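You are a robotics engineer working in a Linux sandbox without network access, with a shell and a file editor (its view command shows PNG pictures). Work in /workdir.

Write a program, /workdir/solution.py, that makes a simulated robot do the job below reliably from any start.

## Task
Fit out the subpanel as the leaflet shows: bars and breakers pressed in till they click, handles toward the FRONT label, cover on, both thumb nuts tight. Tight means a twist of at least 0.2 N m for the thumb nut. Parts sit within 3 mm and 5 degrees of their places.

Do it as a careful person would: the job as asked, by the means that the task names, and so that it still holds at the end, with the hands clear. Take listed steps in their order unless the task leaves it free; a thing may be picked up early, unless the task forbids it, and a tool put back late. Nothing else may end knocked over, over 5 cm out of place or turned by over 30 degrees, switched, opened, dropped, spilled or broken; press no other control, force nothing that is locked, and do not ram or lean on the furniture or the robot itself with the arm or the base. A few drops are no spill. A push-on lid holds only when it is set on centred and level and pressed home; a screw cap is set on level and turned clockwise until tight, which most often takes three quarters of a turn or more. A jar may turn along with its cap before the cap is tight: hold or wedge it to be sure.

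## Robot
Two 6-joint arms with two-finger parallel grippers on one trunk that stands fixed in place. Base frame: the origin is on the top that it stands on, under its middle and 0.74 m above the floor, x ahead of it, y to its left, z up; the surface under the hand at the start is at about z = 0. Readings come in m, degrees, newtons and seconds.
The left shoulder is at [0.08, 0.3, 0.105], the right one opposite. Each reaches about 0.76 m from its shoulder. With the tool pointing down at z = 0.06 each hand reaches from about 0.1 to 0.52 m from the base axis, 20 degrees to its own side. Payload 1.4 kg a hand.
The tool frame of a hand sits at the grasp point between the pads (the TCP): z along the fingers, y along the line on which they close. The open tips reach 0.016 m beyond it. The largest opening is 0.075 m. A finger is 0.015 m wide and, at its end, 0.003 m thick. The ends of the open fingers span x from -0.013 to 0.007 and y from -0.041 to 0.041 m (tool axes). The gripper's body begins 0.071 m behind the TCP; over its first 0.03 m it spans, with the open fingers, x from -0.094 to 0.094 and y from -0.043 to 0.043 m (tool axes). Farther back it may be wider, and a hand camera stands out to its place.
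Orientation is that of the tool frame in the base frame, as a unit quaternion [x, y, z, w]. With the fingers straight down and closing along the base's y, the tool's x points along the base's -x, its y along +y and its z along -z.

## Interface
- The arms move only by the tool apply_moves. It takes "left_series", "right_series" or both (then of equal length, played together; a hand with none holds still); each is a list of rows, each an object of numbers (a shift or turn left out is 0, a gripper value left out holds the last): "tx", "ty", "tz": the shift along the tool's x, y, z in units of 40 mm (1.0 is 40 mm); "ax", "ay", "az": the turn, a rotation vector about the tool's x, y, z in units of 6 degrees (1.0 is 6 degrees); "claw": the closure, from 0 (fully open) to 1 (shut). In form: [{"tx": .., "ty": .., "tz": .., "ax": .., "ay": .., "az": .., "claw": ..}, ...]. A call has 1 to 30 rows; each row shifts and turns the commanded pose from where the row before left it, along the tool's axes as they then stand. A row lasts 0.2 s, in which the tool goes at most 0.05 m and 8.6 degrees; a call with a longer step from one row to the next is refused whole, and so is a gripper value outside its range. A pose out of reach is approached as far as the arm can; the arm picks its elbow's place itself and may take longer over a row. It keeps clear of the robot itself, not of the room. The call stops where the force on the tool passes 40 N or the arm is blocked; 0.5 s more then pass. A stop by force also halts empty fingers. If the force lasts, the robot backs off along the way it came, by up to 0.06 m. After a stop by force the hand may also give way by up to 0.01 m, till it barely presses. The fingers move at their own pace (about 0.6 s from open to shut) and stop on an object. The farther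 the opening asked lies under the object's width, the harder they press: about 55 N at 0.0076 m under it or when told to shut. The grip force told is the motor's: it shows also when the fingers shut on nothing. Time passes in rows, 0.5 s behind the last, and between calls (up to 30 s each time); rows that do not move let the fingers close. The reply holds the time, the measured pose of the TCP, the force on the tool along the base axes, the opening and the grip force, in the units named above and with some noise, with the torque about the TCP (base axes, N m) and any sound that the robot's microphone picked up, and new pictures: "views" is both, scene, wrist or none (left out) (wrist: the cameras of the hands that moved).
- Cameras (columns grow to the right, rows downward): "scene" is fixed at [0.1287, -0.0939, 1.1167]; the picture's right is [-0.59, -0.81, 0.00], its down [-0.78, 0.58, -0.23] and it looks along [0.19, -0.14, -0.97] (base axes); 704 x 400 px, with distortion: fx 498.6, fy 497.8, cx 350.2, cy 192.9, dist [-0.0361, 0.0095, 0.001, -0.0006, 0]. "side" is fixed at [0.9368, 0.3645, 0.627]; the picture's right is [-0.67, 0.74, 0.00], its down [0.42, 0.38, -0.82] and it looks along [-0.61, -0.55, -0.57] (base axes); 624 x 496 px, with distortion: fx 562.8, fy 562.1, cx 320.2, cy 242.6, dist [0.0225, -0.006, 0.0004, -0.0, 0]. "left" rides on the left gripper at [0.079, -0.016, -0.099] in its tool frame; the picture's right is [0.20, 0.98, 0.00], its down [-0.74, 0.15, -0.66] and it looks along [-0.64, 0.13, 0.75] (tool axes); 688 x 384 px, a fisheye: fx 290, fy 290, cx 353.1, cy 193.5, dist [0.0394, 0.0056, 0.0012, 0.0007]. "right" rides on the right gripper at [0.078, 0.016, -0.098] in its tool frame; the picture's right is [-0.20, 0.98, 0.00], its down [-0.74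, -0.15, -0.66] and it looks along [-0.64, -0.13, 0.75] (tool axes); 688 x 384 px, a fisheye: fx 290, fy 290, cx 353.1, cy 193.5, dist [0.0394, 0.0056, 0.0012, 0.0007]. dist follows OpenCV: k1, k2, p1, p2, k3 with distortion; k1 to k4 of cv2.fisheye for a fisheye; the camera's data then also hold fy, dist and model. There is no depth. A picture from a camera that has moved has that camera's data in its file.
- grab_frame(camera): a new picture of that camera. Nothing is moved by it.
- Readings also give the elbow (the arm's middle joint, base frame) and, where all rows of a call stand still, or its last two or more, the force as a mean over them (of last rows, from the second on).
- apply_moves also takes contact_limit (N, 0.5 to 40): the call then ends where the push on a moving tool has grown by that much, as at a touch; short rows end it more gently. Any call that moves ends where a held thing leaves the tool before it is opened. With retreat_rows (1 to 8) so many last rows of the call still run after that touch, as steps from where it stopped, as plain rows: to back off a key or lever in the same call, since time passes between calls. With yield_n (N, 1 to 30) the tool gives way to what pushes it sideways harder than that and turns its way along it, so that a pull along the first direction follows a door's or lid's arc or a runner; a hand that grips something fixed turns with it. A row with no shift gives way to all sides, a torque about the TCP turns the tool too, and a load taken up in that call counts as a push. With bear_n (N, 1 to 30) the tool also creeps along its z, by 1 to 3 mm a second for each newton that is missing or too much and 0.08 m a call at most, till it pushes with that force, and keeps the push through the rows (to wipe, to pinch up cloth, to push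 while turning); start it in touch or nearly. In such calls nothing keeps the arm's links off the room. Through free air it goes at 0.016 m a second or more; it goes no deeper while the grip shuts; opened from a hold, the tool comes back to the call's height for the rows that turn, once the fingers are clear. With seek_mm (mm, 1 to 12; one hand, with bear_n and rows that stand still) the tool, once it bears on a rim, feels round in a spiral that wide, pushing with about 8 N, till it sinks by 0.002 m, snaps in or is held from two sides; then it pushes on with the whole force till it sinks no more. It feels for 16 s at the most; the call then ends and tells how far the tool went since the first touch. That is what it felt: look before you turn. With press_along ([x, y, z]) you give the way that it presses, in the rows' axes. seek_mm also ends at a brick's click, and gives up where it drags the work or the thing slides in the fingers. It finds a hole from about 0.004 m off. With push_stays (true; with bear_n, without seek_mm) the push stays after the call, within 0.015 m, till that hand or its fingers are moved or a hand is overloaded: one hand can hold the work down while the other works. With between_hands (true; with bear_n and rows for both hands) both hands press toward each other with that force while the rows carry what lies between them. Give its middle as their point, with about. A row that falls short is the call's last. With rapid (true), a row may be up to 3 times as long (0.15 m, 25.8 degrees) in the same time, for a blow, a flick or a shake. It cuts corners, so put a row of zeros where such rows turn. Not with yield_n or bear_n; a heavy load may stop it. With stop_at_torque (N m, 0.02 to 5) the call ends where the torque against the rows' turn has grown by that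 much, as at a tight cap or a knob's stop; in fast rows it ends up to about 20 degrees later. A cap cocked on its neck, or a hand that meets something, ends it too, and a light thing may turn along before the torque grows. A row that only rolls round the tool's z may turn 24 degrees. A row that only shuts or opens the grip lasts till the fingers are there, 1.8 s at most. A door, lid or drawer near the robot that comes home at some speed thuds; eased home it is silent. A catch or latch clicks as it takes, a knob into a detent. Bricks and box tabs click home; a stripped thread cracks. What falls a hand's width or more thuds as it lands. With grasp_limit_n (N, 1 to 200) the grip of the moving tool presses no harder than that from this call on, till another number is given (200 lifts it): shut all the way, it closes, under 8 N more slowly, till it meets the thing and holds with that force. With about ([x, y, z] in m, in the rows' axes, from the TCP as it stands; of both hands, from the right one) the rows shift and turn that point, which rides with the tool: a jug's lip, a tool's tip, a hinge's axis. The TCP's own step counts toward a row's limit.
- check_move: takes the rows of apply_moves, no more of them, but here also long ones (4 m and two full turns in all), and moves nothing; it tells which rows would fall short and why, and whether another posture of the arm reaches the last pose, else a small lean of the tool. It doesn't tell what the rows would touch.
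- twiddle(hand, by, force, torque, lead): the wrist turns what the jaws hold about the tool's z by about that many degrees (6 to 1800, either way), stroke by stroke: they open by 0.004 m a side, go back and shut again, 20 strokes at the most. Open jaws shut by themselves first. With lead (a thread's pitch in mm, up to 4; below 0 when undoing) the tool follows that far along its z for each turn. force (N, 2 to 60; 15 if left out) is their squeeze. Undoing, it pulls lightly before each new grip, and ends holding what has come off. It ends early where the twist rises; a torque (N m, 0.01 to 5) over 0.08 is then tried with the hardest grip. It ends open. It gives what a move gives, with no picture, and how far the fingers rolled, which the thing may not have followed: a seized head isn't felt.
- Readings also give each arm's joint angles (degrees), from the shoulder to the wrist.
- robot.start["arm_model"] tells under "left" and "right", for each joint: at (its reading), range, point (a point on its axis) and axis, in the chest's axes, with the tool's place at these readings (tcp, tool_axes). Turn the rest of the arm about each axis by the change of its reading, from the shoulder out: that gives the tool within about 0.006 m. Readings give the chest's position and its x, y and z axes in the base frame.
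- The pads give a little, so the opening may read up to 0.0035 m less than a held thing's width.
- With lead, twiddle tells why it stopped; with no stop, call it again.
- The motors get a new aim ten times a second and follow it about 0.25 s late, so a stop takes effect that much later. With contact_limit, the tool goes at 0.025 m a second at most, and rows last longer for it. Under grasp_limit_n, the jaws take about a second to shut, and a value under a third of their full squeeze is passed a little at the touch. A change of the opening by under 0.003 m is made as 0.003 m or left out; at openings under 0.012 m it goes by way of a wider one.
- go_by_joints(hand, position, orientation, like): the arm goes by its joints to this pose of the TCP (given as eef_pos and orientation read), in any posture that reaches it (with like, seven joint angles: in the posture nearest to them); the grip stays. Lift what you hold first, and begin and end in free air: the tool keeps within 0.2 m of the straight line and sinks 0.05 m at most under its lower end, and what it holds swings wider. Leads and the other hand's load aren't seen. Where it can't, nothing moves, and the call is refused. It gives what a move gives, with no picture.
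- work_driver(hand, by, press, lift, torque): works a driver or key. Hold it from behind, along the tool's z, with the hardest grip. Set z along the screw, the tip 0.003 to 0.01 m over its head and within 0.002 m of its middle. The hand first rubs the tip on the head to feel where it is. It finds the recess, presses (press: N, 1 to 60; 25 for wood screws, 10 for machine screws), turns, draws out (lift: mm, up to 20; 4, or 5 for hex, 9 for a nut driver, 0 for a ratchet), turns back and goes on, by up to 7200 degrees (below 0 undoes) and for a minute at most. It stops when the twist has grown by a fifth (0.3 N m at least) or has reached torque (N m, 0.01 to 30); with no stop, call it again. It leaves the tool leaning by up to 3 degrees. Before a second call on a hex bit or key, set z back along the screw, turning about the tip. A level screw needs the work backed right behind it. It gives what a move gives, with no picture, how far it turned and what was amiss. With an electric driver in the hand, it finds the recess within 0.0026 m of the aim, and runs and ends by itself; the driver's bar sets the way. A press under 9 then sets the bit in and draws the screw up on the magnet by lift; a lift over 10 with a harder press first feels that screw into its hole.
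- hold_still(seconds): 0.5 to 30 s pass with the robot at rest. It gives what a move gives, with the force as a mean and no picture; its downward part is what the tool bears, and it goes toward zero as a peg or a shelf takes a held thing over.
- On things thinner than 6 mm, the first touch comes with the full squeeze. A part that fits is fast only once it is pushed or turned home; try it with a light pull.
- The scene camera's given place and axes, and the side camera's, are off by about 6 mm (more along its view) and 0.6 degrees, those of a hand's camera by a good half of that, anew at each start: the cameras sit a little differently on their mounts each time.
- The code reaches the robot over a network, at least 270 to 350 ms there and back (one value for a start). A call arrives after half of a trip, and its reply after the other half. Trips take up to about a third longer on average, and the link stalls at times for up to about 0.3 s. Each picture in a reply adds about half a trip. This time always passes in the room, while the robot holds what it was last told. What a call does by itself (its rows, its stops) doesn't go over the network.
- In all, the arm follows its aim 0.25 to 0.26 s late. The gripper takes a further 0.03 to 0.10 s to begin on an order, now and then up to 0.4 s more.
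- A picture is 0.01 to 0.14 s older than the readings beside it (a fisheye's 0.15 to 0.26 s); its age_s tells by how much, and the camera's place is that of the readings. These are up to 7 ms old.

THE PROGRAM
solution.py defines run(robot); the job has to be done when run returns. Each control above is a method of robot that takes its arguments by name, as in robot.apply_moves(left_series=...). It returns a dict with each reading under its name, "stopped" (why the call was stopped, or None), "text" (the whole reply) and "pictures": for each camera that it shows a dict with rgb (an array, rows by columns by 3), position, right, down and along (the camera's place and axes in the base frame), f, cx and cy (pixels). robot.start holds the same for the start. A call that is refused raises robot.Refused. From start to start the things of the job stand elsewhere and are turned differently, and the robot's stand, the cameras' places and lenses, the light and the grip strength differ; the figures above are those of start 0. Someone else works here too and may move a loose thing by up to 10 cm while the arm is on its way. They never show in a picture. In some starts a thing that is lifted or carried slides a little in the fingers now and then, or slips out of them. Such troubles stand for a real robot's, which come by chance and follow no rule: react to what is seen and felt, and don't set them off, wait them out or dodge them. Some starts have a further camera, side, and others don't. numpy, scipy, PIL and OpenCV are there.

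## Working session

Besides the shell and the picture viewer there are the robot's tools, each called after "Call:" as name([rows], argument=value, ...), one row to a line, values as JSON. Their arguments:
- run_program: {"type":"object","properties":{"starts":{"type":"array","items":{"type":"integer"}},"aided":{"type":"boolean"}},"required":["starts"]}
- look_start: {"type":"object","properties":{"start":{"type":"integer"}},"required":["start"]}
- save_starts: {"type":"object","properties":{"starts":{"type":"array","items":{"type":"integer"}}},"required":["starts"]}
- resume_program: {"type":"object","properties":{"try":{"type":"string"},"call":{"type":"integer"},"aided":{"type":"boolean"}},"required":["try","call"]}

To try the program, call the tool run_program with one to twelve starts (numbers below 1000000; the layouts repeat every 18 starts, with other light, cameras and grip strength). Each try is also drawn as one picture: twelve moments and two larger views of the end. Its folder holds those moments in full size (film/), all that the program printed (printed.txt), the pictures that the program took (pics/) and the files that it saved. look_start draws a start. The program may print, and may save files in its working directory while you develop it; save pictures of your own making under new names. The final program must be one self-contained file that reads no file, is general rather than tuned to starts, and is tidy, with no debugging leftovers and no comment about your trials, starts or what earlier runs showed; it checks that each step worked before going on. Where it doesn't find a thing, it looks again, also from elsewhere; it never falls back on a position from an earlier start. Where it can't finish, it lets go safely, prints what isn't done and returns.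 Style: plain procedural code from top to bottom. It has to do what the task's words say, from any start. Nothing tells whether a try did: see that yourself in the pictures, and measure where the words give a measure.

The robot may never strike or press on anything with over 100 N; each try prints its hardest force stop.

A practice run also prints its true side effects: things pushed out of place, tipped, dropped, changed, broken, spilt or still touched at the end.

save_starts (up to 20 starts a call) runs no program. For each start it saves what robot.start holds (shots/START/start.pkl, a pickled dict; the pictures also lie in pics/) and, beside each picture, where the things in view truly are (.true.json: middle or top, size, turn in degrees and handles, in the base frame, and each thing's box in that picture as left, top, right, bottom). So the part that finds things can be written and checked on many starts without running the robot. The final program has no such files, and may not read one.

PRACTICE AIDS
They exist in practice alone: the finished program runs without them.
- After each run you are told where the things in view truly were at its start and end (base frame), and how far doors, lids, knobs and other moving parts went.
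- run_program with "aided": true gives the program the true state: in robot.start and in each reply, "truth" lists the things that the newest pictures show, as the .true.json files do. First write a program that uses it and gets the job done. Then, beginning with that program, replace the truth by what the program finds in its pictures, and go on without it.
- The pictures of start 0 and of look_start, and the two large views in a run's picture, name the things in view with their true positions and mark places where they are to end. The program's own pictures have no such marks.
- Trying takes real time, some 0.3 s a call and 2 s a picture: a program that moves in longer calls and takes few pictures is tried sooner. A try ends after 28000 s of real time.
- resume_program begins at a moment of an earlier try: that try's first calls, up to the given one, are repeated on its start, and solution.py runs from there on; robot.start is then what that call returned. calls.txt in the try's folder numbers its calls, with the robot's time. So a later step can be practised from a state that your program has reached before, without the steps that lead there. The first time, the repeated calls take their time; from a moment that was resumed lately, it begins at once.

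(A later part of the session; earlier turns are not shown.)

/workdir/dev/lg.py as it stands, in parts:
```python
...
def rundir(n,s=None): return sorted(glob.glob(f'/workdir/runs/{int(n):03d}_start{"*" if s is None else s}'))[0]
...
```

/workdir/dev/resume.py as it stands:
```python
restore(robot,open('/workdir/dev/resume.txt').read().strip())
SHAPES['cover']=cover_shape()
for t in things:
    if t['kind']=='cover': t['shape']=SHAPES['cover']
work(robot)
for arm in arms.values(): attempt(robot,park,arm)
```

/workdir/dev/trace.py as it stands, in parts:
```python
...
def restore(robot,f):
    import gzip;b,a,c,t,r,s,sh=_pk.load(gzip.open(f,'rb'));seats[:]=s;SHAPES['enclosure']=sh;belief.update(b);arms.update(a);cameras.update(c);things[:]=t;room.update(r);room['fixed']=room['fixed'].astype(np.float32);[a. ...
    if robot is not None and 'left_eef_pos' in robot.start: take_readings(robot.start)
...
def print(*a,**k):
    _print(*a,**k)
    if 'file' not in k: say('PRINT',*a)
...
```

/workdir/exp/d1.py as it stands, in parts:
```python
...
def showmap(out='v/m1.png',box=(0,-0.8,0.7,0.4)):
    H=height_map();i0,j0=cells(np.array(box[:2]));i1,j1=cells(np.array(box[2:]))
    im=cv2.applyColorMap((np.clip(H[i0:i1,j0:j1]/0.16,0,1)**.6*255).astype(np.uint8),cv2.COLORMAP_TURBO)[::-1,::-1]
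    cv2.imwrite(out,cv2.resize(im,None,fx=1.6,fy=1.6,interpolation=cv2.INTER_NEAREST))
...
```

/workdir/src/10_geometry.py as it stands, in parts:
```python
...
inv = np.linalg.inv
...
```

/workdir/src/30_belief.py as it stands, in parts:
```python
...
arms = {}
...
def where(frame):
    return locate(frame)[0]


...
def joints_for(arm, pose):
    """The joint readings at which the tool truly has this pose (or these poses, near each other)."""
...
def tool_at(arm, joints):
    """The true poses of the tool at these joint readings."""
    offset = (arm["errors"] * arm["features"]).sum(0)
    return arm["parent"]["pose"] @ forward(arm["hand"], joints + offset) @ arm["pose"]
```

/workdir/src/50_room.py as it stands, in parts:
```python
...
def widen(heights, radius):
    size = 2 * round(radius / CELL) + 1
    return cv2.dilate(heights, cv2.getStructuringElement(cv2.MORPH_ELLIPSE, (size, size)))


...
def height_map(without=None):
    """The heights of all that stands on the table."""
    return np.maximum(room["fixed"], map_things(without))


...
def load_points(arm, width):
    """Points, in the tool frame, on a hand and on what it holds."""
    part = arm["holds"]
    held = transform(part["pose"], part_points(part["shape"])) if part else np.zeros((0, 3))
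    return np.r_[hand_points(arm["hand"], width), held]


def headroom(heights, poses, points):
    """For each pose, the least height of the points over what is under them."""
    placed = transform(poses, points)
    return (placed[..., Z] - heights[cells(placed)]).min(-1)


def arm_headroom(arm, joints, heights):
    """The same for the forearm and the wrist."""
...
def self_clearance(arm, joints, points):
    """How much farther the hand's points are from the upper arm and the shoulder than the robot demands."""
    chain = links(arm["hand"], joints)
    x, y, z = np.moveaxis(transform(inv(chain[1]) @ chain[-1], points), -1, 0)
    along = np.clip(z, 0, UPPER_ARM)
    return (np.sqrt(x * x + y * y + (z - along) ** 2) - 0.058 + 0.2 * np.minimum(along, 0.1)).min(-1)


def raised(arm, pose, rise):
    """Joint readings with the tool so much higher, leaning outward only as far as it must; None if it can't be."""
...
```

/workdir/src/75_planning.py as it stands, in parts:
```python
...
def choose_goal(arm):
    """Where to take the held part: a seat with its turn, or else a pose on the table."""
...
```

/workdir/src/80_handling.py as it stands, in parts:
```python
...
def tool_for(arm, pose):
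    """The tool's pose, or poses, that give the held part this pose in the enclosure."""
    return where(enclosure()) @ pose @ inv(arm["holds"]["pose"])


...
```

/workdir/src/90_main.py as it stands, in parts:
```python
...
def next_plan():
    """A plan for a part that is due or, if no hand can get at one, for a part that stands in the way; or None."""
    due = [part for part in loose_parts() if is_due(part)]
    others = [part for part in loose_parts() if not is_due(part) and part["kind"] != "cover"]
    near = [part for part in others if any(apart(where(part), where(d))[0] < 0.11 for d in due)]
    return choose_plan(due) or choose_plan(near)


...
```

```bash
cd /workdir && cat dev/trace.py dev/hooks.py dev/tv.py build.py dev/rp.py
```

```text
import traceback as _tb, glob as _gl
_T0=_tm.time();_LAST={};_CAP=[2400]
def say(*a):
    with open('trace.txt','a') as o: print(f'[{_N[0]}]',*a,file=o)
def checkpoint(name):
    r=dict(room,fixed=room['fixed'].astype(np.float16))
    import gzip;_pk.dump((belief,arms,cameras,things,r,seats,SHAPES['enclosure']),gzip.open(f'cp_{_N[0]}.pkl','wb',1))
def restore(robot,f):
    import gzip;b,a,c,t,r,s,sh=_pk.load(gzip.open(f,'rb'));seats[:]=s;SHAPES['enclosure']=sh;belief.update(b);arms.update(a);cameras.update(c);things[:]=t;room.update(r);room['fixed']=room['fixed'].astype(np.float32);[a.setdefault('latched',False) for a in arms.values()]
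    if robot is not None and 'left_eef_pos' in robot.start: take_readings(robot.start)
def stance_of(k,T): return int(np.argmax([st[2,:3]@T[2,:3] for st in STANCES[k]]))
def xy(T): return (T[:2,3]*1000).round().astype(int)
def r1(v): return np.round(v,1).tolist()
def wrap(name,before=None,after=None):
    f=globals()[name]
    def g(*a,**k):
        if before: before(*a,**k)
        r=f(*a,**k)
        if after: after(r,*a,**k)
        return r
    globals()[name]=g
def _plan(robot,p):
    checkpoint('');part=p['part'];g=p['grasp']
    say(f"== {part['kind']} st{stance_of(part['kind'],where(part))} {xy(where(part))} {p['arm']['hand']} g{g['number']}/{apart(p['approach'],g['pose'])[1]:.0f} cost {p['cost']:.1f} real {_tm.time()-_T0:.0f} cpu {_tm.process_time():.0f} t {_LAST.get('t',0):.0f}")
wrap('pick',_plan)
wrap('survey',lambda r:(checkpoint(''),say('== survey',missing_kinds())),lambda o,r:say('surveyed, missing',missing_kinds(),f"real {_tm.time()-_T0:.0f}"))
wrap('adopt',None,lambda t,view,f:say('found',f['kind'],t['kind'],stance_of(f['kind'],f['stance']),stance_of(t['kind'],where(t)),xy(where(t)@shift(*t['shape']['middle'])),f"su {f['support']:.2f} sc {f['score']:.2f}"))
wrap('choose_goal',None,lambda g,a:(checkpoint(''),say(' goal',[s is g['seat'] for s in seats].index(True) if g['seat'] else f"table st{stance_of(a['holds']['kind'],g['pose'])} {xy(g['pose'])}",'in hand',r1(mm(a['holds']['pose']@a['grasp']['pose'])))))
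wrap('look',None,lambda r,robot,arm,wanted=():wanted and say('  look',' '.join(f"{t['kind'][:3]} {f['support']:.2f}/{f['surprise']:.1f}/{f['count']:.0f}{'' if f['good'] else ' BAD'}" if f else t['kind'][:3]+' NONE' for t,f in zip(wanted,r[1]))))
wrap('offset_from',None,lambda r,*a:say('  off',r1(np.r_[r[:3]*1000,np.degrees(r[3:])])))
wrap('close_on',lambda robot,arm,part,grasp,*a:say('  down',r1(mm(inv(where(part)@grasp['pose'])@where(arm)))),lambda r,robot,arm,*a:say('  width',arm['width']))
wrap('bear_on',None,lambda r,robot,arm,poses,force,*a,**k:say('  bear',r1(force),'F',r.get(arm['hand']+'_force'),'off',r1(mm(inv(where(enclosure())@np.reshape(poses,(-1,4,4))[-1])@where(arm['holds'])))))
wrap('lose',lambda t:say('LOST',t['kind'],(where(t)[:3,3]*1000).round()))
wrap('draw_back',lambda r:(checkpoint(''),say('== draw back')))
wrap('inspect',lambda r,p,roll:say('  inspect',(p*1000).round(),roll))
wrap('tighten',lambda *a:(checkpoint(''),say('== tighten')))
_take=take_readings
def take_readings(r):
    _take(r);_LAST['t']=r['t']
    for l in r.get('text','').splitlines():
        if (l.split(':')[0] not in r or 'out of reach' in l or l.startswith('heard') or l.startswith('stopped')) and not l.startswith('chest') and 'joints allow' not in l and l.strip(): say('  >>',l[:170])
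    if _tm.time()-_T0>_CAP[0]: raise SystemExit
_print=print
def print(*a,**k):
    _print(*a,**k)
    if 'file' not in k: say('PRINT',*a)
_run=run
def run(robot):
    robot=_Spy(robot)
    try:
        if robot.start.get('t',1)>0:
            exec(open('/workdir/dev/resume.py').read(),globals(),dict(robot=robot))
        else: _run(robot)
    except SystemExit: say('CAP')
    except Exception:
        say(_tb.format_exc());raise
    finally: checkpoint('');say(f"END real {_tm.time()-_T0:.0f} cpu {_tm.process_time():.0f} t {_LAST.get('t',0):.0f}")
_move=move
def move(robot,arm,way,step=.035,load=None,**k):
    r=_move(robot,arm,way,step,load,**k)
    if "stop_at_torque" in k or (k.get("still")==2 and load is not None): say('  twist',None if load is None else r1(load[5]*10),'j6',r1(arm['joints'][5]),r[arm['hand']+'_wrist_torque'],r[arm['hand']+'_force'],'w',arm['width'],[r1(mm(s['part']['pose'])[:3]) for s in seats if s['kind']=='nut' and s['part'] and not s['done']])
    return r

# ================= development hooks =================
import pickle as _pk, time as _tm
np.set_printoptions(precision=2,suppress=True,linewidth=200)
_LOG=[];_N=[0];_FITS=[]
def mm(T): t=to_twist(T);return np.r_[t[:3]*1000,np.degrees(t[3:])].round(2)
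def kind_of(t):
    n=t['name']
    return n.split()[0] if 'breaker' in n or 'bar' in n else 'enclosure' if 'enclosure' in n else 'cover' if 'cover' in n else 'nut' if 'nut' in n else None
def tpose(t,flip=0):
    R=spin(Z,t['yaw'])
    if t['tilt']>45: R=R@(spin(X,90 if flip else -90) if 'bar' in t['name'] else spin(Y,90 if flip else -90))
    return shift(*t['centre'])@R@shift(z=-t['size'][2]/2)
class _Spy:
    def __init__(s,robot): s._r=robot;s.start=robot.start;s.Refused=robot.Refused;_pk.dump(('start',{a:b for a,b in robot.start.items() if a!='pictures'}),open('log.pkl','ab'))
    def __getattr__(s,name):
        f=getattr(s._r,name)
        def g(**k):
            r=f(**k);_N[0]+=1
            for c,p in r.get('pictures',{}).items(): p['call']=_N[0];p['name']=c
            with open('log.pkl','ab') as o: _pk.dump(('call',_N[0],name,k,dict({a:b for a,b in r.items() if a!='pictures'},cams=list(r.get('pictures',{})))),o)
            return r
        return g
_sight=sight
def sight(picture,camera,frame,*a,**k):
    fit=_sight(picture,camera,frame,*a,**k)
    if fit:
        with open('log.pkl','ab') as o: _pk.dump(('fit',picture.get('call',0),picture.get('name'),frame.get('kind','hand'),dict(fit,edges=dict(points=fit['edges']['points'].astype(np.float32)))),o)
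    return fit
import sys,glob,re
a=sys.argv[1].split(':')
for d in sorted(glob.glob(f'/workdir/runs/{int(a[0]):03d}_start{a[1] if len(a)>1 else "*"}')):
    L=open(d+'/trace.txt').read().splitlines()
    if len(sys.argv)>2:
        for r in sys.argv[2].split(','):
            lo,hi=map(int,r.split('-'))
            for l in L:
                m=re.match(r'\[(\d+)\]',l)
                if m and lo<=int(m[1])<=hi and not (len(sys.argv)>3 and re.search(sys.argv[3],l)): print(re.sub(r' +',' ',l.replace(', ',' ').replace('-0.0','0').replace('.0 ',' '))[:150])
        continue
    out=[d.split('/')[-1]]
    for l in L:
        m=re.match(r'\[(\d+)\] +(.*)',l)
        if not m: out.append('\n'+l[:150]);continue
        n,t=m[1],m[2]
        if x:=re.match(r'== (\w+) st(\d) \[ *(-?\d+) +(-?\d+)\] (\w)\w+ g(\S+) cost (\S+)',t): out.append(f"|{n} {x[1][:2]}{x[2]}{x[5].upper()}{'/'+x[6].split('/')[1] if not x[6].endswith('/0') else ''}")
        elif x:=re.match(r'goal (table st)?(\d+)',t): out.append(('>t' if x[1] else '>')+x[2])
        elif t.startswith('PRINT'): out.append(f"!{n}:"+t[6:].replace('Setback: ','').replace('the ','').replace(' part','').replace(' where it should be','')[:34])
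        elif t.startswith('== survey'): out.append(f'|{n} SURVEY')
        elif t.startswith('surveyed'): out.append(f"{n}:"+re.sub(r"[\[\]',]|surveyed|missing",'',t).strip())
        elif t.startswith('== tighten'): out.append(f'{n}:tighten')
        elif 'heard' in t and 'snap' not in t: out.append(f'{n}:'+t[10:])
        elif t.startswith(('END','CAP','LOST')): out.append(t[:40])
    print(' '.join(out)+'\n')
import sys,glob
parts=[open(f).read() for f in sorted(glob.glob('/workdir/src/*.py'))]
text=''.join(parts).rstrip()+'\n'
for f in sys.argv[1:]: text+='\n\n'+open('/workdir/dev/'+f+'.py').read()
open('/workdir/solution.py','w').write(text);compile(text,'solution.py','exec');print(len(text.splitlines()),'lines')
exec(open('/workdir/dev/lg.py').read().split("if __name__")[0])
import gzip
def restore(f):
    b,a,c,t,r,s,sh=pickle.load(gzip.open(f,'rb'));seats[:]=s;SHAPES['enclosure']=sh;belief.update(b);arms.update(a);cameras.update(c);things[:]=t;room.update(r);room['fixed']=room['fixed'].astype(np.float32)
class Run:
    def __init__(s,spec,upto=1e9): s.d=rundir(*spec.split(':'));s.L=readlog(s.d,upto);s.M=picmap(s.d,s.L);s.C={e[1]:e for e in s.L if e[0]=='call'}
    def goto(s,cp): restore(f'{s.d}/cp_{cp}.pkl');s.n=cp
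    def upto(s,n):
        for k in range(s.n+1,n+1):
            if 'left_eef_pos' in s.C[k][4]: take_readings(s.C[k][4])
        s.n=n
        return next((load(f) for f in s.M.get(n,{}).values()),None)
def near(kind,xy=(0,0)): return min((t for t in things if t['kind']==kind),key=lambda t:norm(where(t)[:2,3]-xy))
def sig(f): return (np.sqrt(np.diag(f))*np.r_[[1000]*3,[57.3]*3]).round(2)
```

```bash
cd /workdir && python dev/tv.py 24; python dev/tv.py 25; ls runs | tail -40; df -h /workdir | tail -1; cat src/30_belief.py | head -120
```

```text
024_start18 |0 SURVEY 44:real 185 |44 br0R >0 !195:bar did not click in >0 !339:bar did not click in >0 !489:bar did not click in >t0 |500 si0R >1 |650 br0R >0 |807 bl0R >7 |832 ye0R >6 |859 re0R >9 |893 ye0R/6 >10 |917 bl0R >t0 |933 bl0R >12 CAP END real 2202 cpu 192 t 1841

024_start21 |0 SURVEY 41:real 166 |41 br0L >0 !155:a pose is out of reach >0 !271:a pose is out of reach >t0 |282 br0R >0 LOST enclosure [254. -47.   1.] !400:enclosure is not seen |403 SURVEY LOST brass [204.  -8. 199.] !404:a has slipped out of fingers |407 SURVEY 413:brass real 949 |413 si1R >t4 |431 si4R >t0 LOST silver [ 488. -279.    0.] !448:silver is not seen |451 SURVEY 463:brass real 1067 |463 si0R LOST silver [ 487. -263.    1.] !469:silver is not seen |472 SURVEY 484:brass real 1123 |484 si0R >1 !498:silver is not seen >1 !506:silver is not seen >1 !647:bar did not click in >t0 LOST silver [ 486. -283.    0.] !659:silver is not seen |662 SURVEY 674:brass real 1546 |674 si0R >1 !805:silver is not seen >t0 LOST silver [ 491. -282.    0.] !817:silver is not seen !822:Not done: brass, silver, green, re END real 1850 cpu 199 t 1666

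024_start23 |0 SURVEY 45:real 199 |45 br0R >0 !198:bar did not click in >0 |340 si0R/6 >1 !486:bar did not click in >1 !627:bar did not click in >1 |769 bl0R >12 |796 re0R >3 |823 re0R >11 |851 re0R >4 |875 ye0R >10 |902 bl0R >5 |925 ye0R >6 CAP END real 2200 cpu 185 t 1785

024_start24 |0 SURVEY 44:real 201 |44 br0L >0 !92:a pose is out of reach >0 !130:a pose is out of reach >t0 |141 br0R >0 !297:bar did not click in >0 |437 si0R/12 >1 !592:bar did not click in >1 !598:silver is not seen >1 !757:bar did not click in >1 |828 re0R >4 837:thud LOST red [ 235. -130.   87.] !837:a has slipped out of fingers |840 SURVEY 846:red real 1971 |846 bl0R >5 !867:something is in way of blue >7 !895:blue breaker does not go onto its  >8 |923 ye0R >6 !937:something is in way of yellow >10 941:thud LOST yellow [ 234. -280.   87.] !941:a has slipped out of fingers |944 SURVEY 950:yellow red real 2173 |950 bl0R >12 CAP END real 2203 cpu 195 t 1873

024_start25 |0 SURVEY 41:red real 150 |41 si0R >1 |199 br1R >t4 |215 br4R >0 !366:bar did not click in >0 |477 bl0R >5 |508 bl0R >7 |534 gr0R >2 |564 ye0R >6 |591 re0L >t0 |610 re0R >4 |639 bl0R >t0 |656 bl0R >8 |685 re0L >t0 |704 re0R >3 |732 re0R >t0 !740:no clear way was found >t0 !743:no clear way was found >t0 !746:no clear way was found >t0 !749:no clear way was found >t0 !752:no clear way was found >t0 !755:no clear way was found >t0 !758:no clear way was found >t0 !761:no clear way was found >t0 !764:no clear way was found >t0 !767:no clear way was found >t0 !770:no clear way was found >t0 !773:no clear way was found >t0 !776:no clear way was found >t0 !779:no clear way was found !792:Not done: red, yellow, red, blue,  END real 1818 cpu 171 t 1622

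024_start27 |0 SURVEY 44:nut real 205 |44 br0L >0 |208 si0R >1 |368 re0R >9 |391 bl0R >8 |417 re0L >3 |452 ye0L >6 |479 bl0R >7 |519 re0L/6 >4 |553 bl0L >t0 |570 bl0L >5 |599 gr0R >t0 |618 gr0L >2 |653 re0L >t0 |669 re0R >11 |695 ye2R >t2 |713 ye2R >t0 |730 ye0R >10 |761 bl2L/6 >t2 |780 bl2L >t0 |796 bl0R >12 |824 co0R !833:cover is not seen >13 !848:cover does not sit in its place |851 co0L >13 !883:cover does not sit in its place |886 co0L >13 |915 nu0L !920:fingers did not get round |923 nu0L >14 CAP END real 2201 cpu 225 t 2090

025_start27 |0 co0R >13 |32 nu0L >14 !59:nut did not take on its stud >14 !84:nut did not take on its stud >t0 |95 nu0R >15 125:tighten 212:tighten 238:tighten !257:no that is due is found within rea |260 SURVEY 268:real 2263 |268 nu0R >14 290:tighten CAP END real 2404 cpu 47 t 2662

012_start0
013_start0
014_start0
015_start0
016_start1
016_start12
017_start1
017_start3
017_start4
017_start5
018_start15
018_start4
019_start15
020_start16
020_start8
021_start16
022_start0
022_start15
023_start19
023_start21
023_start23
023_start24
024_start18
024_start21
024_start23
024_start24
024_start25
024_start27
025_start27
026_start27
027_start0
027_start1
027_start2
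027_start3
027_start4
027_start5
027_start6
027_start7
027_start8
027_start9
/dev/vda        252G  3.6G   78G   5% /
# ---------------------------------------------------------------- what is believed
# A frame has a pose in its parent (None: the base) and six entries in the filter for that pose's
# error. An arm's tool frame also has the joints' errors: for each joint an offset, and gains on
# its gravity torque, on the sign of that torque and on the side of its backlash.

JOINT_ERROR_MEAN = np.array([[0, 0, 0, 0, 0, 0], [0, .07, 0, .33, .3, 0], [0, 0, 0, .07, .22, .1],
                             [-.1, -.02, -.02, -.03, -.05, -.01]])
JOINT_ERROR_SIGMA = np.array([[1, .8, .8, 2.5, 2.5, 3], [0, .04, .06, .12, .4, .1], [0, .05, .05, .1, .15, .25],
                              [.04, .02, .02, .03, .03, .03]])
TOOL_WANDER = spread(1.0, 1.0, 0.8, 0.2, 0.2, 0.25)

belief = {"covariance": np.zeros((0, 0)), "frames": []}
arms = {}
cameras = {}
things = []
seats = []


def grow_filter(covariance):
    """Make room in the filter for new errors and return their indices."""
    old, new = len(belief["covariance"]), len(covariance)
    belief["covariance"] = np.pad(belief["covariance"], (0, new))
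    belief["covariance"][old:, old:] = covariance
    return np.arange(old, old + new)


def new_frame(parent, pose, covariance, **more):
    frame = {"parent": parent, "pose": pose, "at": grow_filter(covariance), **more}
    belief["frames"].append(frame)
    return frame


def reset_frame(frame, parent, pose, covariance):
    """Put a frame somewhere else and forget what was known about it."""
    frame.update(parent=parent, pose=pose)
    belief["covariance"][frame["at"]] = belief["covariance"][:, frame["at"]] = 0
    loosen(frame, covariance)


def loosen(frame, covariance):
    belief["covariance"][np.ix_(frame["at"], frame["at"])] += covariance


def on_table(pose, millimetres, degrees):
    """Covariance, in its own frame, of a thing that may slide and turn on the table."""
    to_own = adjoint(inv(pose) @ shift(*pose[:3, 3]))
    return to_own @ spread(millimetres, millimetres, 0.15, 0.1, 0.1, degrees) @ to_own.T


def about_tcp(pose, *sigmas):
    """Covariance, in its own frame, of a held thing that may shift along and turn about the tool's axes."""
    to_own = adjoint(inv(pose))
    return to_own @ spread(*sigmas) @ to_own.T


def joint_features(arm, joints):
    torque = gravity_torques(links(arm["hand"], joints))
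    return np.array([np.ones(6), torque, np.tanh(torque / 0.15), arm["lash"]])


def locate(frame):
    """Pose of a frame in the base, and its base-frame twist for each error in the filter."""
    if frame is None:
        return np.eye(4), np.zeros((6, len(belief["covariance"])))
    pose, slope = locate(frame["parent"])
    if "joints" in frame:
        features = frame["features"]
        chain = links(frame["hand"], frame["joints"] + (frame["errors"] * features).sum(0))
        twists = np.radians(adjoint(pose) @ joint_twists(chain))
        slope[:, frame["errors_at"]] = (twists[:, None] * features).reshape(6, -1)
        pose = pose @ chain[-1]
    pose = pose @ frame["pose"]
    slope[:, frame["at"]] = adjoint(pose)
    return pose, slope


def where(frame):
    return locate(frame)[0]


def correct(errors):
    for frame in belief["frames"]:
        frame["pose"] = frame["pose"] @ from_twist(errors[frame["at"]])
        if "joints" in frame:
            frame["errors"] = frame["errors"] + errors[frame["errors_at"]].reshape(4, 6)


def relative(frame, camera):
    """Pose of a frame in a camera, and its twist in its own axes for each error in the filter."""
    (pose, slope), (eye, eye_slope) = locate(frame), locate(camera)
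    return inv(eye) @ pose, adjoint(inv(pose)) @ (slope - eye_slope)


def learn(frame, camera, fit):
    """Take a fitted pose of a frame in a camera into the filter."""
    slope = relative(frame, camera)[1]
    gain = belief["covariance"] @ slope.T @ inv(fit["prior"])
    covariance = belief["covariance"] - gain @ (fit["prior"] - fit["posterior"]) @ gain.T
    belief["covariance"] = (covariance + covariance.T) / 2
    for _ in range(2):
        correct(gain @ to_twist(inv(relative(frame, camera)[0]) @ fit["pose"]))


def read_tool(reply, hand):
    pose = shift(*reply[hand + "_eef_pos"])
    pose[:3, :3] = Rotation.from_quat(reply[hand + "_orientation"]).as_matrix()
    return pose


def read_joints(reply, hand):
    """Joint angles from the readings, with their rounding evened out against the tool's pose."""
    told, side = reply[hand + "_joint angles"], SIDE[hand]
    joints = np.array([-side * told[0], told[1], told[3], told[4], side * (told[5] - 90), -side * told[6]])
    tool, read = forward(hand, joints), read_tool(reply, hand)
    miss = np.r_[read[:3, 3] - tool[:3, 3], to_twist(read @ inv(tool))[3:], np.zeros(6)]
    weight = np.repeat([1 / 6e-5, 1 / 9e-4, 1 / 7e-4, 1 / 7e-4], 3)
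    slope = np.r_[jacobian(hand, joints), np.eye(6)]
    return joints + np.degrees(np.linalg.lstsq(slope * weight[:, None], miss * weight, rcond=None)[0])
```

```bash
cd /workdir && python dev/tv.py 24:25 725-750; ls runs/024_start25/ | tr '\n' ' '; cat exp/d1.py; python dev/tv.py 27 | cut -c1-700
```

```text
[725] bear [0 0 -1] F [1.2 1.2 0.4] off [0.1 -0.1 -0.3 -0.2 -0.1 -0.3]
[728] press 14 [-0.3 0.1 14.0] [0 0.6 -0.6 -0.1 0.3 0.2]
[729] >> heard: snap
[729] press 22 [2.4 2.1 21.7] [-0.5 1 0.7 -0.3 0.1 0.1]
[732] look red 0.90/0.6/540 enc 0.80/1.1/3809
[732] off [0.1 0.2 -0.7 0.2 -0.4 -0.9]
[732] == red st0 [235 11] right g21/0 cost 2.1 real 1697 cpu 154 t 1503
[734] look red 0.86/1.1/683
[736] look red 0.78/1.2/719
[737] down [0.2 0.3 0.3 0 0 0.1]
[738] width 0.0433
[740] look red 0.73/0.4/718
[740] goal table st0 [150 70] in hand [-0.3 -0.1 -0.7 0.2 -0.4 -0.1]
[740] PRINT Setback: no clear way was found
[740] == draw back
[743] look red 0.74/2.1/1030
[743] goal table st0 [150 70] in hand [-0.1 0 -0.8 0.1 0 -0.1]
[743] PRINT Setback: no clear way was found
[743] == draw back
[746] look red 0.73/0.7/1032
[746] goal table st0 [150 70] in hand [-0.1 0 -0.9 0.2 0.1 -0.1]
[746] PRINT Setback: no clear way was found
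[746] == draw back
[749] look red 0.77/0.4/1032
[749] goal table st0 [150 70] in hand [-0.1 0 -0.9 0.2 0.1 -0.1]
[749] PRINT Setback: no clear way was found
[749] == draw back
calls.txt cp_0.pkl cp_199.pkl cp_207.pkl cp_215.pkl cp_224.pkl cp_366.pkl cp_369.pkl cp_41.pkl cp_477.pkl cp_485.pkl cp_50.pkl cp_508.pkl cp_516.pkl cp_534.pkl cp_542.pkl cp_564.pkl cp_572.pkl cp_591.pkl cp_602.pkl cp_610.pkl cp_622.pkl cp_639.pkl cp_648.pkl cp_656.pkl cp_664.pkl cp_685.pkl cp_696.pkl cp_704.pkl cp_716.pkl cp_732.pkl cp_740.pkl cp_743.pkl cp_746.pkl cp_749.pkl cp_752.pkl cp_755.pkl cp_758.pkl cp_761.pkl cp_764.pkl cp_767.pkl cp_770.pkl cp_773.pkl cp_776.pkl cp_779.pkl cp_792.pkl film film.png log.pkl pics printed.txt solution.py trace.txt exec(open('/workdir/dev/rp.py').read())
def showmap(out='v/m1.png',box=(0,-0.8,0.7,0.4)):
    H=height_map();i0,j0=cells(np.array(box[:2]));i1,j1=cells(np.array(box[2:]))
    im=cv2.applyColorMap((np.clip(H[i0:i1,j0:j1]/0.16,0,1)**.6*255).astype(np.uint8),cv2.COLORMAP_TURBO)[::-1,::-1]
    cv2.imwrite(out,cv2.resize(im,None,fx=1.6,fy=1.6,interpolation=cv2.INTER_NEAREST))
if __name__=='__main__' and sys.argv[0].endswith('d1.py'):
    a=sys.argv[1].split(':');restore(f'{rundir(*a)}/cp_{sys.argv[2]}.pkl');showmap()
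    for t in things: print(t['kind'],(where(t)[:3,3]*1000).round(),where(t)[2,:3].round(1),'lost' if t['lost'] else '',end='; ')
027_start0 |0 SURVEY 31:real 85 |31 si0R/12 >t0 !42:no clear way was found >t0 !45:no clear way was found >t0 !48:no clear way was found >t0 !51:no clear way was found >t0 !54:no clear way was found >t0 !57:no clear way was found >t0 !60:no clear way was found >t0 !63:no clear way was found >t0 !66:no clear way was found >1 !92:silver bar did not click in >1 !118:silver bar did not click in >1 !141:silver bar did not click in >1 |164 br0R/12 >t0 |185 br0R !185:no clear way was found |188 br0R !188:no clear way was found |191 br0R >t0 |207 br0R >0 !238:The subpanel is fitted out. END real 606 cpu 48 t 548

027_start1 |0 SURVEY 29:real 83 |29 br0R >0 !40:no clear way was found >0 !43:no clear way was found >0 !66:brass bar did not click in >0 !101:brass bar did not click in >0 !127:brass bar did not click in >0 !150:brass bar did not click in >0 !173:brass bar did not click in >0 !208:no that is due is found within rea |211 SURVEY 218:real 579 !218:no that is due is found within rea |218 SURVEY 224:real 593 !224:no that is due is found within rea |224 SURVEY 230:real 606 !230:no that is due is found within rea |230 SURVEY 236:real 618 !236:no that is due is found within rea |236 SURVEY 242:real 630 !242:no that is due is found within rea |242 SURVEY 248:real 642 !248:no that is due is found wit

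027_start2 |0 SURVEY 36:real 104 |36 br0L/6 >0 |67 si0R/6 >1 !106:silver bar did not click in >t0 |117 si0R >1 !148:The subpanel is fitted out. END real 360 cpu 31 t 368

027_start3 |0 SURVEY 35:real 89 |35 br0L/6 >t0 |52 br0L >0 |82 si1R LOST silver [ 529. -276.    5.] !88:silver is not seen |91 SURVEY 99:real 235 |99 si1R >t4 |117 si4R >t4 |133 si4R >t0 |151 si0R >t0 |167 si0R >t0 |183 si0R >t0 |200 si0R >t0 |216 si0R >t0 |232 si0R >1 !268:The subpanel is fitted out. END real 571 cpu 49 t 596

027_start4 |0 SURVEY 29:real 92 |29 si0R/18 >1 !62:silver bar did not click in >1 !85:silver bar did not click in >1 !111:silver bar did not click in >t0 |122 si0R >1 !154:no that is due is found within rea |157 SURVEY 167:real 412 !167:no that is due is found within rea |167 SURVEY 175:real 431 !175:no that is due is found within rea |175 SURVEY 183:real 449 !183:no that is due is found within rea |183 SURVEY 191:real 467 !191:no that is due is found within rea |191 SURVEY 199:real 488 !199:no that is due is found within rea |199 SURVEY 207:real 508 !207:no that is due is found within rea |207 SURVEY 215:real 527 !215:no that is due is found within rea |215 SURVEY 223:real 546 !223:no that 

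027_start5 |0 SURVEY 33:real 109 |33 br0R >0 |64 si0R/18 LOST silver [ 478. -559.    1.] !67:silver is not seen |70 SURVEY 79:real 225 |79 si0R/18 LOST silver [ 477. -559.    1.] !82:silver is not seen |85 SURVEY 94:real 268 !94:no that is due is found within rea |94 SURVEY 102:real 303 !102:no that is due is found within rea |102 SURVEY 110:real 335 |110 si0R/18 LOST silver [ 480. -557.    1.] !113:silver is not seen |116 SURVEY 125:real 385 |125 si0R/18 LOST silver [ 476. -558.    1.] !128:silver is not seen |131 SURVEY 140:real 432 !140:no that is due is found within rea |140 SURVEY 148:real 467 |148 si0R/18 LOST silver [ 476. -558.    1.] !151:silver is not seen |154 SURVEY 163:real 513 

027_start6 |0 SURVEY 33:real 95 !33:no that is due is found within rea |33 SURVEY 46:real 143 !46:no that is due is found within rea |46 SURVEY 59:real 191 !59:no that is due is found within rea |59 SURVEY 72:real 235 !72:no that is due is found within rea |72 SURVEY 85:real 281 !85:no that is due is found within rea |85 SURVEY 98:real 331 !98:no that is due is found within rea |98 SURVEY 111:real 377 !111:no that is due is found within rea |111 SURVEY 124:real 424 !124:no that is due is found within rea |124 SURVEY 137:real 473 !137:no that is due is found within rea |137 SURVEY 150:real 522 !150:no that is due is found within rea |150 SURVEY 163:real 573 !163:no that is due is found within

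027_start7 |0 SURVEY 33:real 100 |33 si0R >t0 !42:no clear way was found >t0 !45:no clear way was found >t0 !48:no clear way was found >t0 |59 si0R >1 |95 br1R >t4 |114 br4R >0 !146:brass bar did not click in >0 !169:brass bar did not click in >0 !195:brass bar did not click in >t0 |207 br0L !207:no clear way was found |210 br0R !210:no clear way was found |213 br0R !213:no clear way was found |216 br0L !216:no clear way was found |219 br0R !219:no clear way was found |222 br0L !222:no clear way was found |225 br0R !225:no clear way was found |228 br0L !228:no clear way was found |231 br0R !231:no clear way was found !234:no clear way was found !234:Not done: brass END real 601 cpu 56 t 548

027_start8 |0 SURVEY 33:real 106 |33 si0R >t0 |54 si0R >1 !90:no that is due is found within rea |93 SURVEY 103:real 255 !103:no that is due is found within rea |103 SURVEY 111:real 275 !111:no that is due is found within rea |111 SURVEY 119:real 295 !119:no that is due is found within rea |119 SURVEY 127:real 318 !127:no that is due is found within rea |127 SURVEY 135:real 337 !135:no that is due is found within rea |135 SURVEY 143:real 357 !143:no that is due is found within rea |143 SURVEY 151:real 378 !151:no that is due is found within rea |151 SURVEY 159:real 396 !159:no that is due is found within rea |159 SURVEY 167:real 416 !167:no that is due is found within rea |167 SURVEY 175:rea

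027_start9 |0 SURVEY 32:real 95 |32 br0L >t0 |50 br0L >t0 |67 br0L >0 !95:no that is due is found within rea |98 SURVEY 106:real 241 !106:no that is due is found within rea |106 SURVEY 112:real 257 |112 si0R/12 LOST silver [ 471. -306.    0.] !116:silver is not seen |119 SURVEY 127:real 290 !127:no that is due is found within rea |127 SURVEY 135:real 326 |135 si0R/12 LOST silver [ 467. -302.    1.] !141:silver is not seen |144 SURVEY 154:real 379 |154 si0R/12 LOST silver [ 467. -305.    1.] !158:silver is not seen |161 SURVEY 171:real 430 |171 si0R/12 LOST silver [ 466. -305.    1.] !175:silver is not seen |178 SURVEY 188:real 486 |188 si0R/12 LOST silver [ 466. -305.    1.] !192:silver is n
```

```bash
cd /workdir && cat > exp/w1.py <<'E'
exec(open('/workdir/exp/d1.py').read().split("if __name__")[0])
def why(spec,cp):
    a=spec.split(':');restore(f'{rundir(*a)}/cp_{cp}.pkl')
    arm=next((a for a in arms.values() if a['holds']),None)
    if arm:
        arm['grasp'].setdefault('steep',False)
        g=choose_goal(arm);part=arm['holds']
        goal=g['pose']@inv(part['pose']) if not g['seat'] else tool_for(arm,g['pose']);rise=.025 if not g['seat'] else .04
    else:
        p=next_plan();arm=p['arm'];goal=where(p['part'])@p['approach'];rise=.06
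    here=where(arm)
    print(spec,cp,arm['hand'],'here',(here[:3,3]*1000).round(),here[2,2].round(2),arm['joints'].round(),'goal',(goal[:3,3]*1000).round(),goal[2,2].round(2),joints_for(arm,goal).round())
    heights = widen(height_map(), 0.016);points = load_points(arm, arm["width"])
    print('raised',raised(arm,goal,rise))
    for level in np.arange(min(here[Z, 3], goal[Z, 3] + rise), 0.4, 0.04):
        climbs = max(level - here[Z, 3], 0.0), max(level - goal[Z, 3], rise)
        tops = raised(arm, here, climbs[0]), raised(arm, goal, climbs[1])
        if tops[0] is None or tops[1] is None: print(round(level,2),'none',tops[0] is None,tops[1] is None);continue
        across = np.linspace(*tops, int((np.abs(tops[1] - tops[0]) / (2, 2, 2, 4, 4, 6)).max()) + 2)
        hs=[headroom(heights, tool_at(arm, across), points), arm_headroom(arm, across, heights),0.015 + self_clearance(arm, across, points)]
        print(round(level,2),[(round(h.min()*1000),round(h.argmin()/(len(h)-1),2)) for h in hs])
for s in sys.argv[1:]: why(*s.split('@'))
showmap()
E
export OMP_NUM_THREADS=1; python exp/w1.py 27:0@42 27:1@40 27:7@42 27:7@210 24:25@746; sed -n 1,153p src/10_geometry.py | sed -n 60,153p
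```

```text
27:0 42 right here [ 462. -446.   48.] -0.85 [ -4.  48.  66.  82. -29. -85.] goal [154. 130.  21.] -0.87 [ 92.  40.  85.  58. -29. -88.]
raised [ 91.907  38.1    81.771  62.975 -29.179 -87.873]
0.05 [(-131, np.float64(0.73)), (-23, np.float64(0.53)), (192, np.float64(0.0))]
0.09 [(-92, np.float64(0.73)), (18, np.float64(0.52)), (190, np.float64(0.0))]
0.13 [(-51, np.float64(0.73)), (61, np.float64(0.52)), (189, np.float64(0.0))]
0.17 [(-10, np.float64(0.71)), (-296, np.float64(1.0)), (190, np.float64(1.0))]
0.21 [(-257, np.float64(1.0)), (-270, np.float64(1.0)), (190, np.float64(1.0))]
0.25 [(-239, np.float64(0.98)), (-247, np.float64(0.98)), (189, np.float64(1.0))]
0.29 [(-239, np.float64(0.98)), (-226, np.float64(1.0)), (191, np.float64(1.0))]
0.33 [(-209, np.float64(0.98)), (-206, np.float64(1.0)), (189, np.float64(1.0))]
0.37 [(-183, np.float64(0.96)), (-137, np.float64(0.98)), (191, np.float64(1.0))]
27:1 40 right here [ 391. -111.   44.] -0.87 [12. 34. 89. 66. 27. 78.] goal [ 382. -468.   46.] -0.5 [ -8.  22. 107.  52. -61.  93.]
raised [ -7.54   20.142 103.963  57.73  -61.137  93.032]
0.04 [(-137, np.float64(0.61)), (41, np.float64(0.96)), (206, np.float64(0.3))]
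0.08 [(-114, np.float64(0.61)), (55, np.float64(1.0)), (200, np.float64(0.17))]
0.12 [(-74, np.float64(0.61)), (94, np.float64(1.0)), (193, np.float64(0.0))]
0.16 [(-36, np.float64(0.61)), (134, np.float64(1.0)), (190, np.float64(0.22))]
0.2 [(1, np.float64(0.62)), (173, np.float64(1.0)), (188, np.float64(0.46))]
0.24 [(47, np.float64(0.64)), (206, np.float64(1.0)), (188, np.float64(0.48))]
0.28 [(123, np.float64(0.63)), (238, np.float64(1.0)), (188, np.float64(0.44))]
0.32 [(166, np.float64(0.68)), (337, np.float64(0.0)), (188, np.float64(0.43))]
0.36 [(168, np.float64(0.72)), (334, np.float64(0.31)), (188, np.float64(1.0))]
27:7 42 right here [ 451. -429.   45.] -0.86 [ -2.  37.  85.  62. -27. -82.] goal [128. -84.  19.] -0.87 [ 84.  29. 104.  71.  -5. -19.]
raised [ 84.242  26.867 101.352  76.168  -4.81  -18.622]
0.04 [(-102, np.float64(0.75)), (-9, np.float64(0.7)), (91, np.float64(1.0))]
0.08 [(-62, np.float64(0.75)), (31, np.float64(0.7)), (83, np.float64(1.0))]
0.12 [(-6, np.float64(0.73)), (94, np.float64(0.7)), (81, np.float64(1.0))]
0.16 [(-259, np.float64(1.0)), (147, np.float64(0.16)), (82, np.float64(1.0))]
0.2 [(-312, np.float64(1.0)), (186, np.float64(0.13)), (85, np.float64(1.0))]
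0.24 [(-289, np.float64(1.0)), (224, np.float64(0.13)), (90, np.float64(1.0))]
0.28 [(-241, np.float64(1.0)), (308, np.float64(0.3)), (96, np.float64(1.0))]
0.32 none False True
0.36 none False True
27:7 210 right here [127. -15. 132.] -0.94 [ 90.  23.  81.  87. -12. -32.] goal [128. -18.  20.] -0.98 [ 86.  23. 103.  59.  -2. -38.]
raised [ 85.867  19.251  94.032  71.564  -2.28  -38.484]
0.08 [(-479, np.float64(0.86)), (194, np.float64(1.0)), (112, np.float64(0.0))]
0.12 [(-453, np.float64(0.0)), (231, np.float64(0.0)), (112, np.float64(0.0))]
0.16 [(-422, np.float64(0.0)), (267, np.float64(0.0)), (112, np.float64(0.0))]
0.2 [(-375, np.float64(0.0)), (-289, np.float64(0.0)), (111, np.float64(0.0))]
0.24 [(-334, np.float64(0.0)), (-248, np.float64(0.0)), (111, np.float64(0.0))]
0.28 [(-294, np.float64(0.0)), (-211, np.float64(0.0)), (110, np.float64(0.0))]
0.32 [(-252, np.float64(0.0)), (-178, np.float64(0.0)), (110, np.float64(0.0))]
0.36 [(-216, np.float64(0.0)), (439, np.float64(0.5)), (112, np.float64(0.0))]
24:25 746 right here [232.   5. 149.] -0.88 [ 58.   2.  99.  50.  16. -27.] goal [145.  72.  59.] -0.87 [ 84.  29.  82.  73. -26. 101.]
raised [ 84.104  28.933  76.97   78.583 -25.787 100.889]
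0.08 [(-446, np.float64(0.73)), (208, np.float64(1.0)), (160, np.float64(0.23))]
0.12 [(-418, np.float64(0.73)), (219, np.float64(0.14)), (159, np.float64(0.27))]
0.16 [(-394, np.float64(0.77)), (236, np.float64(0.0)), (158, np.float64(0.27))]
0.2 [(-360, np.float64(0.77)), (275, np.float64(0.23)), (150, np.float64(0.27))]
0.24 [(-327, np.float64(0.82)), (312, np.float64(0.32)), (136, np.float64(0.23))]
0.28 [(-293, np.float64(0.77)), (340, np.float64(0.14)), (108, np.float64(0.14))]
0.32 [(-262, np.float64(0.59)), (371, np.float64(0.23)), (104, np.float64(0.14))]
0.36 [(-236, np.float64(0.59)), (412, np.float64(0.32)), (109, np.float64(0.14))]


def transform(pose, points):
    return np.asarray(points) @ np.swapaxes(pose[..., :3, :3], -1, -2) + (
        pose[..., None, :3, 3] if pose.ndim > 2 else pose[:3, 3])


def apart(a, b):
    """Distance and angle between two poses."""
    twist = to_twist(inv(a) @ b)
    return norm(twist[:3]), np.degrees(norm(twist[3:]))


def spread(*sigmas):
    """Covariance of a twist from three lengths in millimetres and three angles in degrees."""
    return np.diag(np.r_[np.array(sigmas[:3]) / 1000, np.radians(sigmas[3:])] ** 2)


# ---------------------------------------------------------------- kinematics

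SIDE = {"left": 1.0, "right": -1.0}
DOWN = spin(Y, 180)
JOINT_AXES = (Z, Y, Y, Y, X, Z)
JOINT_LOW = np.array([-140.0, -88.0, 2.0, -88.0, -88.0, -118.0])
JOINT_HIGH = np.array([140.0, 118.0, 175.0, 88.0, 88.0, 118.0])
STIFFNESS = np.radians([80.0, 80.0, 80.0, 10.0, 10.0, 10.0])  # N m per degree
STICTION = np.array([0.1, 0.45, 0.4, 0.2, 0.15, 0.17])
UPPER_ARM, FOREARM, WRIST_LINK = 0.264, (0.245, 0.0, 0.06), 0.074
WRIST_TO_TCP = (0.044, 0.0, 0.1663)


def shoulder(hand):
    return np.array([0.06, 0.3 * SIDE[hand], 0.105])


def links(hand, joints):
    """Poses of the six links and of the tool for one or many sets of joint angles."""
    q = np.moveaxis(np.asarray(joints, float), -1, 0)
    steps = [shift(*shoulder(hand)) @ spin(Z, q[0]), shift(0.02) @ spin(Y, q[1]),
             shift(z=UPPER_ARM) @ spin(Y, q[2] - 90), shift(*FOREARM) @ spin(Y, q[3] - 90),
             shift(z=-WRIST_LINK) @ spin(X, q[4]), DOWN @ spin(Z, q[5]), shift(*WRIST_TO_TCP)]
    return list(itertools.accumulate(steps, np.matmul))


def forward(hand, joints):
    return links(hand, joints)[-1]


def inverse(hand, pose):
    """Joint angles for one or many tool poses; not a number where the arm is too short."""
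    wrist = pose[..., :3, 3] - pose[..., :3, :3] @ WRIST_TO_TCP - shoulder(hand)
    yaw = np.degrees(np.arctan2(wrist[..., 1], wrist[..., 0]))
    local = spin(Z, -yaw) @ pose
    lean = np.degrees(np.arcsin(np.clip(local[..., 1, 2], -1, 1)))
    pitch = np.arctan2(-local[..., 0, 2], -local[..., 2, 2])
    rest = DOWN @ spin(X, -lean) @ spin(Y, -np.degrees(pitch)) @ local
    roll = np.degrees(np.arctan2(rest[..., 1, 0], rest[..., 0, 0]))
    out = np.hypot(wrist[..., 0], wrist[..., 1]) - 0.02 + WRIST_LINK * np.sin(pitch)
    up = wrist[..., 2] + WRIST_LINK * np.cos(pitch)
    a, b = UPPER_ARM, norm(FOREARM)
    cosine = (out ** 2 + up ** 2 - a * a - b * b) / (2 * a * b)
    bend = np.arccos(np.where(np.abs(cosine) <= 1, cosine, np.nan))
    lift = np.degrees(np.arctan2(out, up) - np.arctan2(b * np.sin(bend), a + b * np.cos(bend)))
    elbow = np.degrees(bend + np.arctan2(FOREARM[2], FOREARM[0]))
    return np.stack([yaw, lift, elbow, np.degrees(pitch) + 180 - lift - elbow, lean, roll], -1)


def room_in_joints(joints):
    """Degrees left to the nearest joint limit or to the stretched elbow; negative out of reach."""
    room = np.minimum(joints - JOINT_LOW, JOINT_HIGH - joints).min(-1)
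    return np.nan_to_num(np.minimum(room, (joints[..., 2] - 22) / 2), nan=-90.0)


def joint_twists(chain):
    """The base-frame twist of each joint for one radian, as columns."""
    return np.array([adjoint(link)[:, 3 + axis] for link, axis in zip(chain, JOINT_AXES)]).T


def jacobian(hand, joints):
    """Shift of the TCP and turn of the tool along the base axes for one radian of each joint."""
    chain = links(hand, joints)
    return adjoint(shift(*-chain[-1][:3, 3])) @ joint_twists(chain)


def gravity_torques(chain):
    """Rough torque of the arm's own weight about each joint."""
    at = [link[:3, 3] for link in chain]
    masses = [(1.2, (at[1] + at[2]) / 2, 2), (1.0, (at[2] + at[3]) / 2, 3), (0.7, at[4], 4),
              (0.8, transform(chain[-1], (-0.03, 0.0, -0.1)), 6)]
    twists = joint_twists(chain)
    return sum((np.arange(6) < borne_by) * (-9.8 * mass * np.array([0, 0, 1, y, -x, 0]) @ twists)
               for mass, (x, y, _), borne_by in masses)
```

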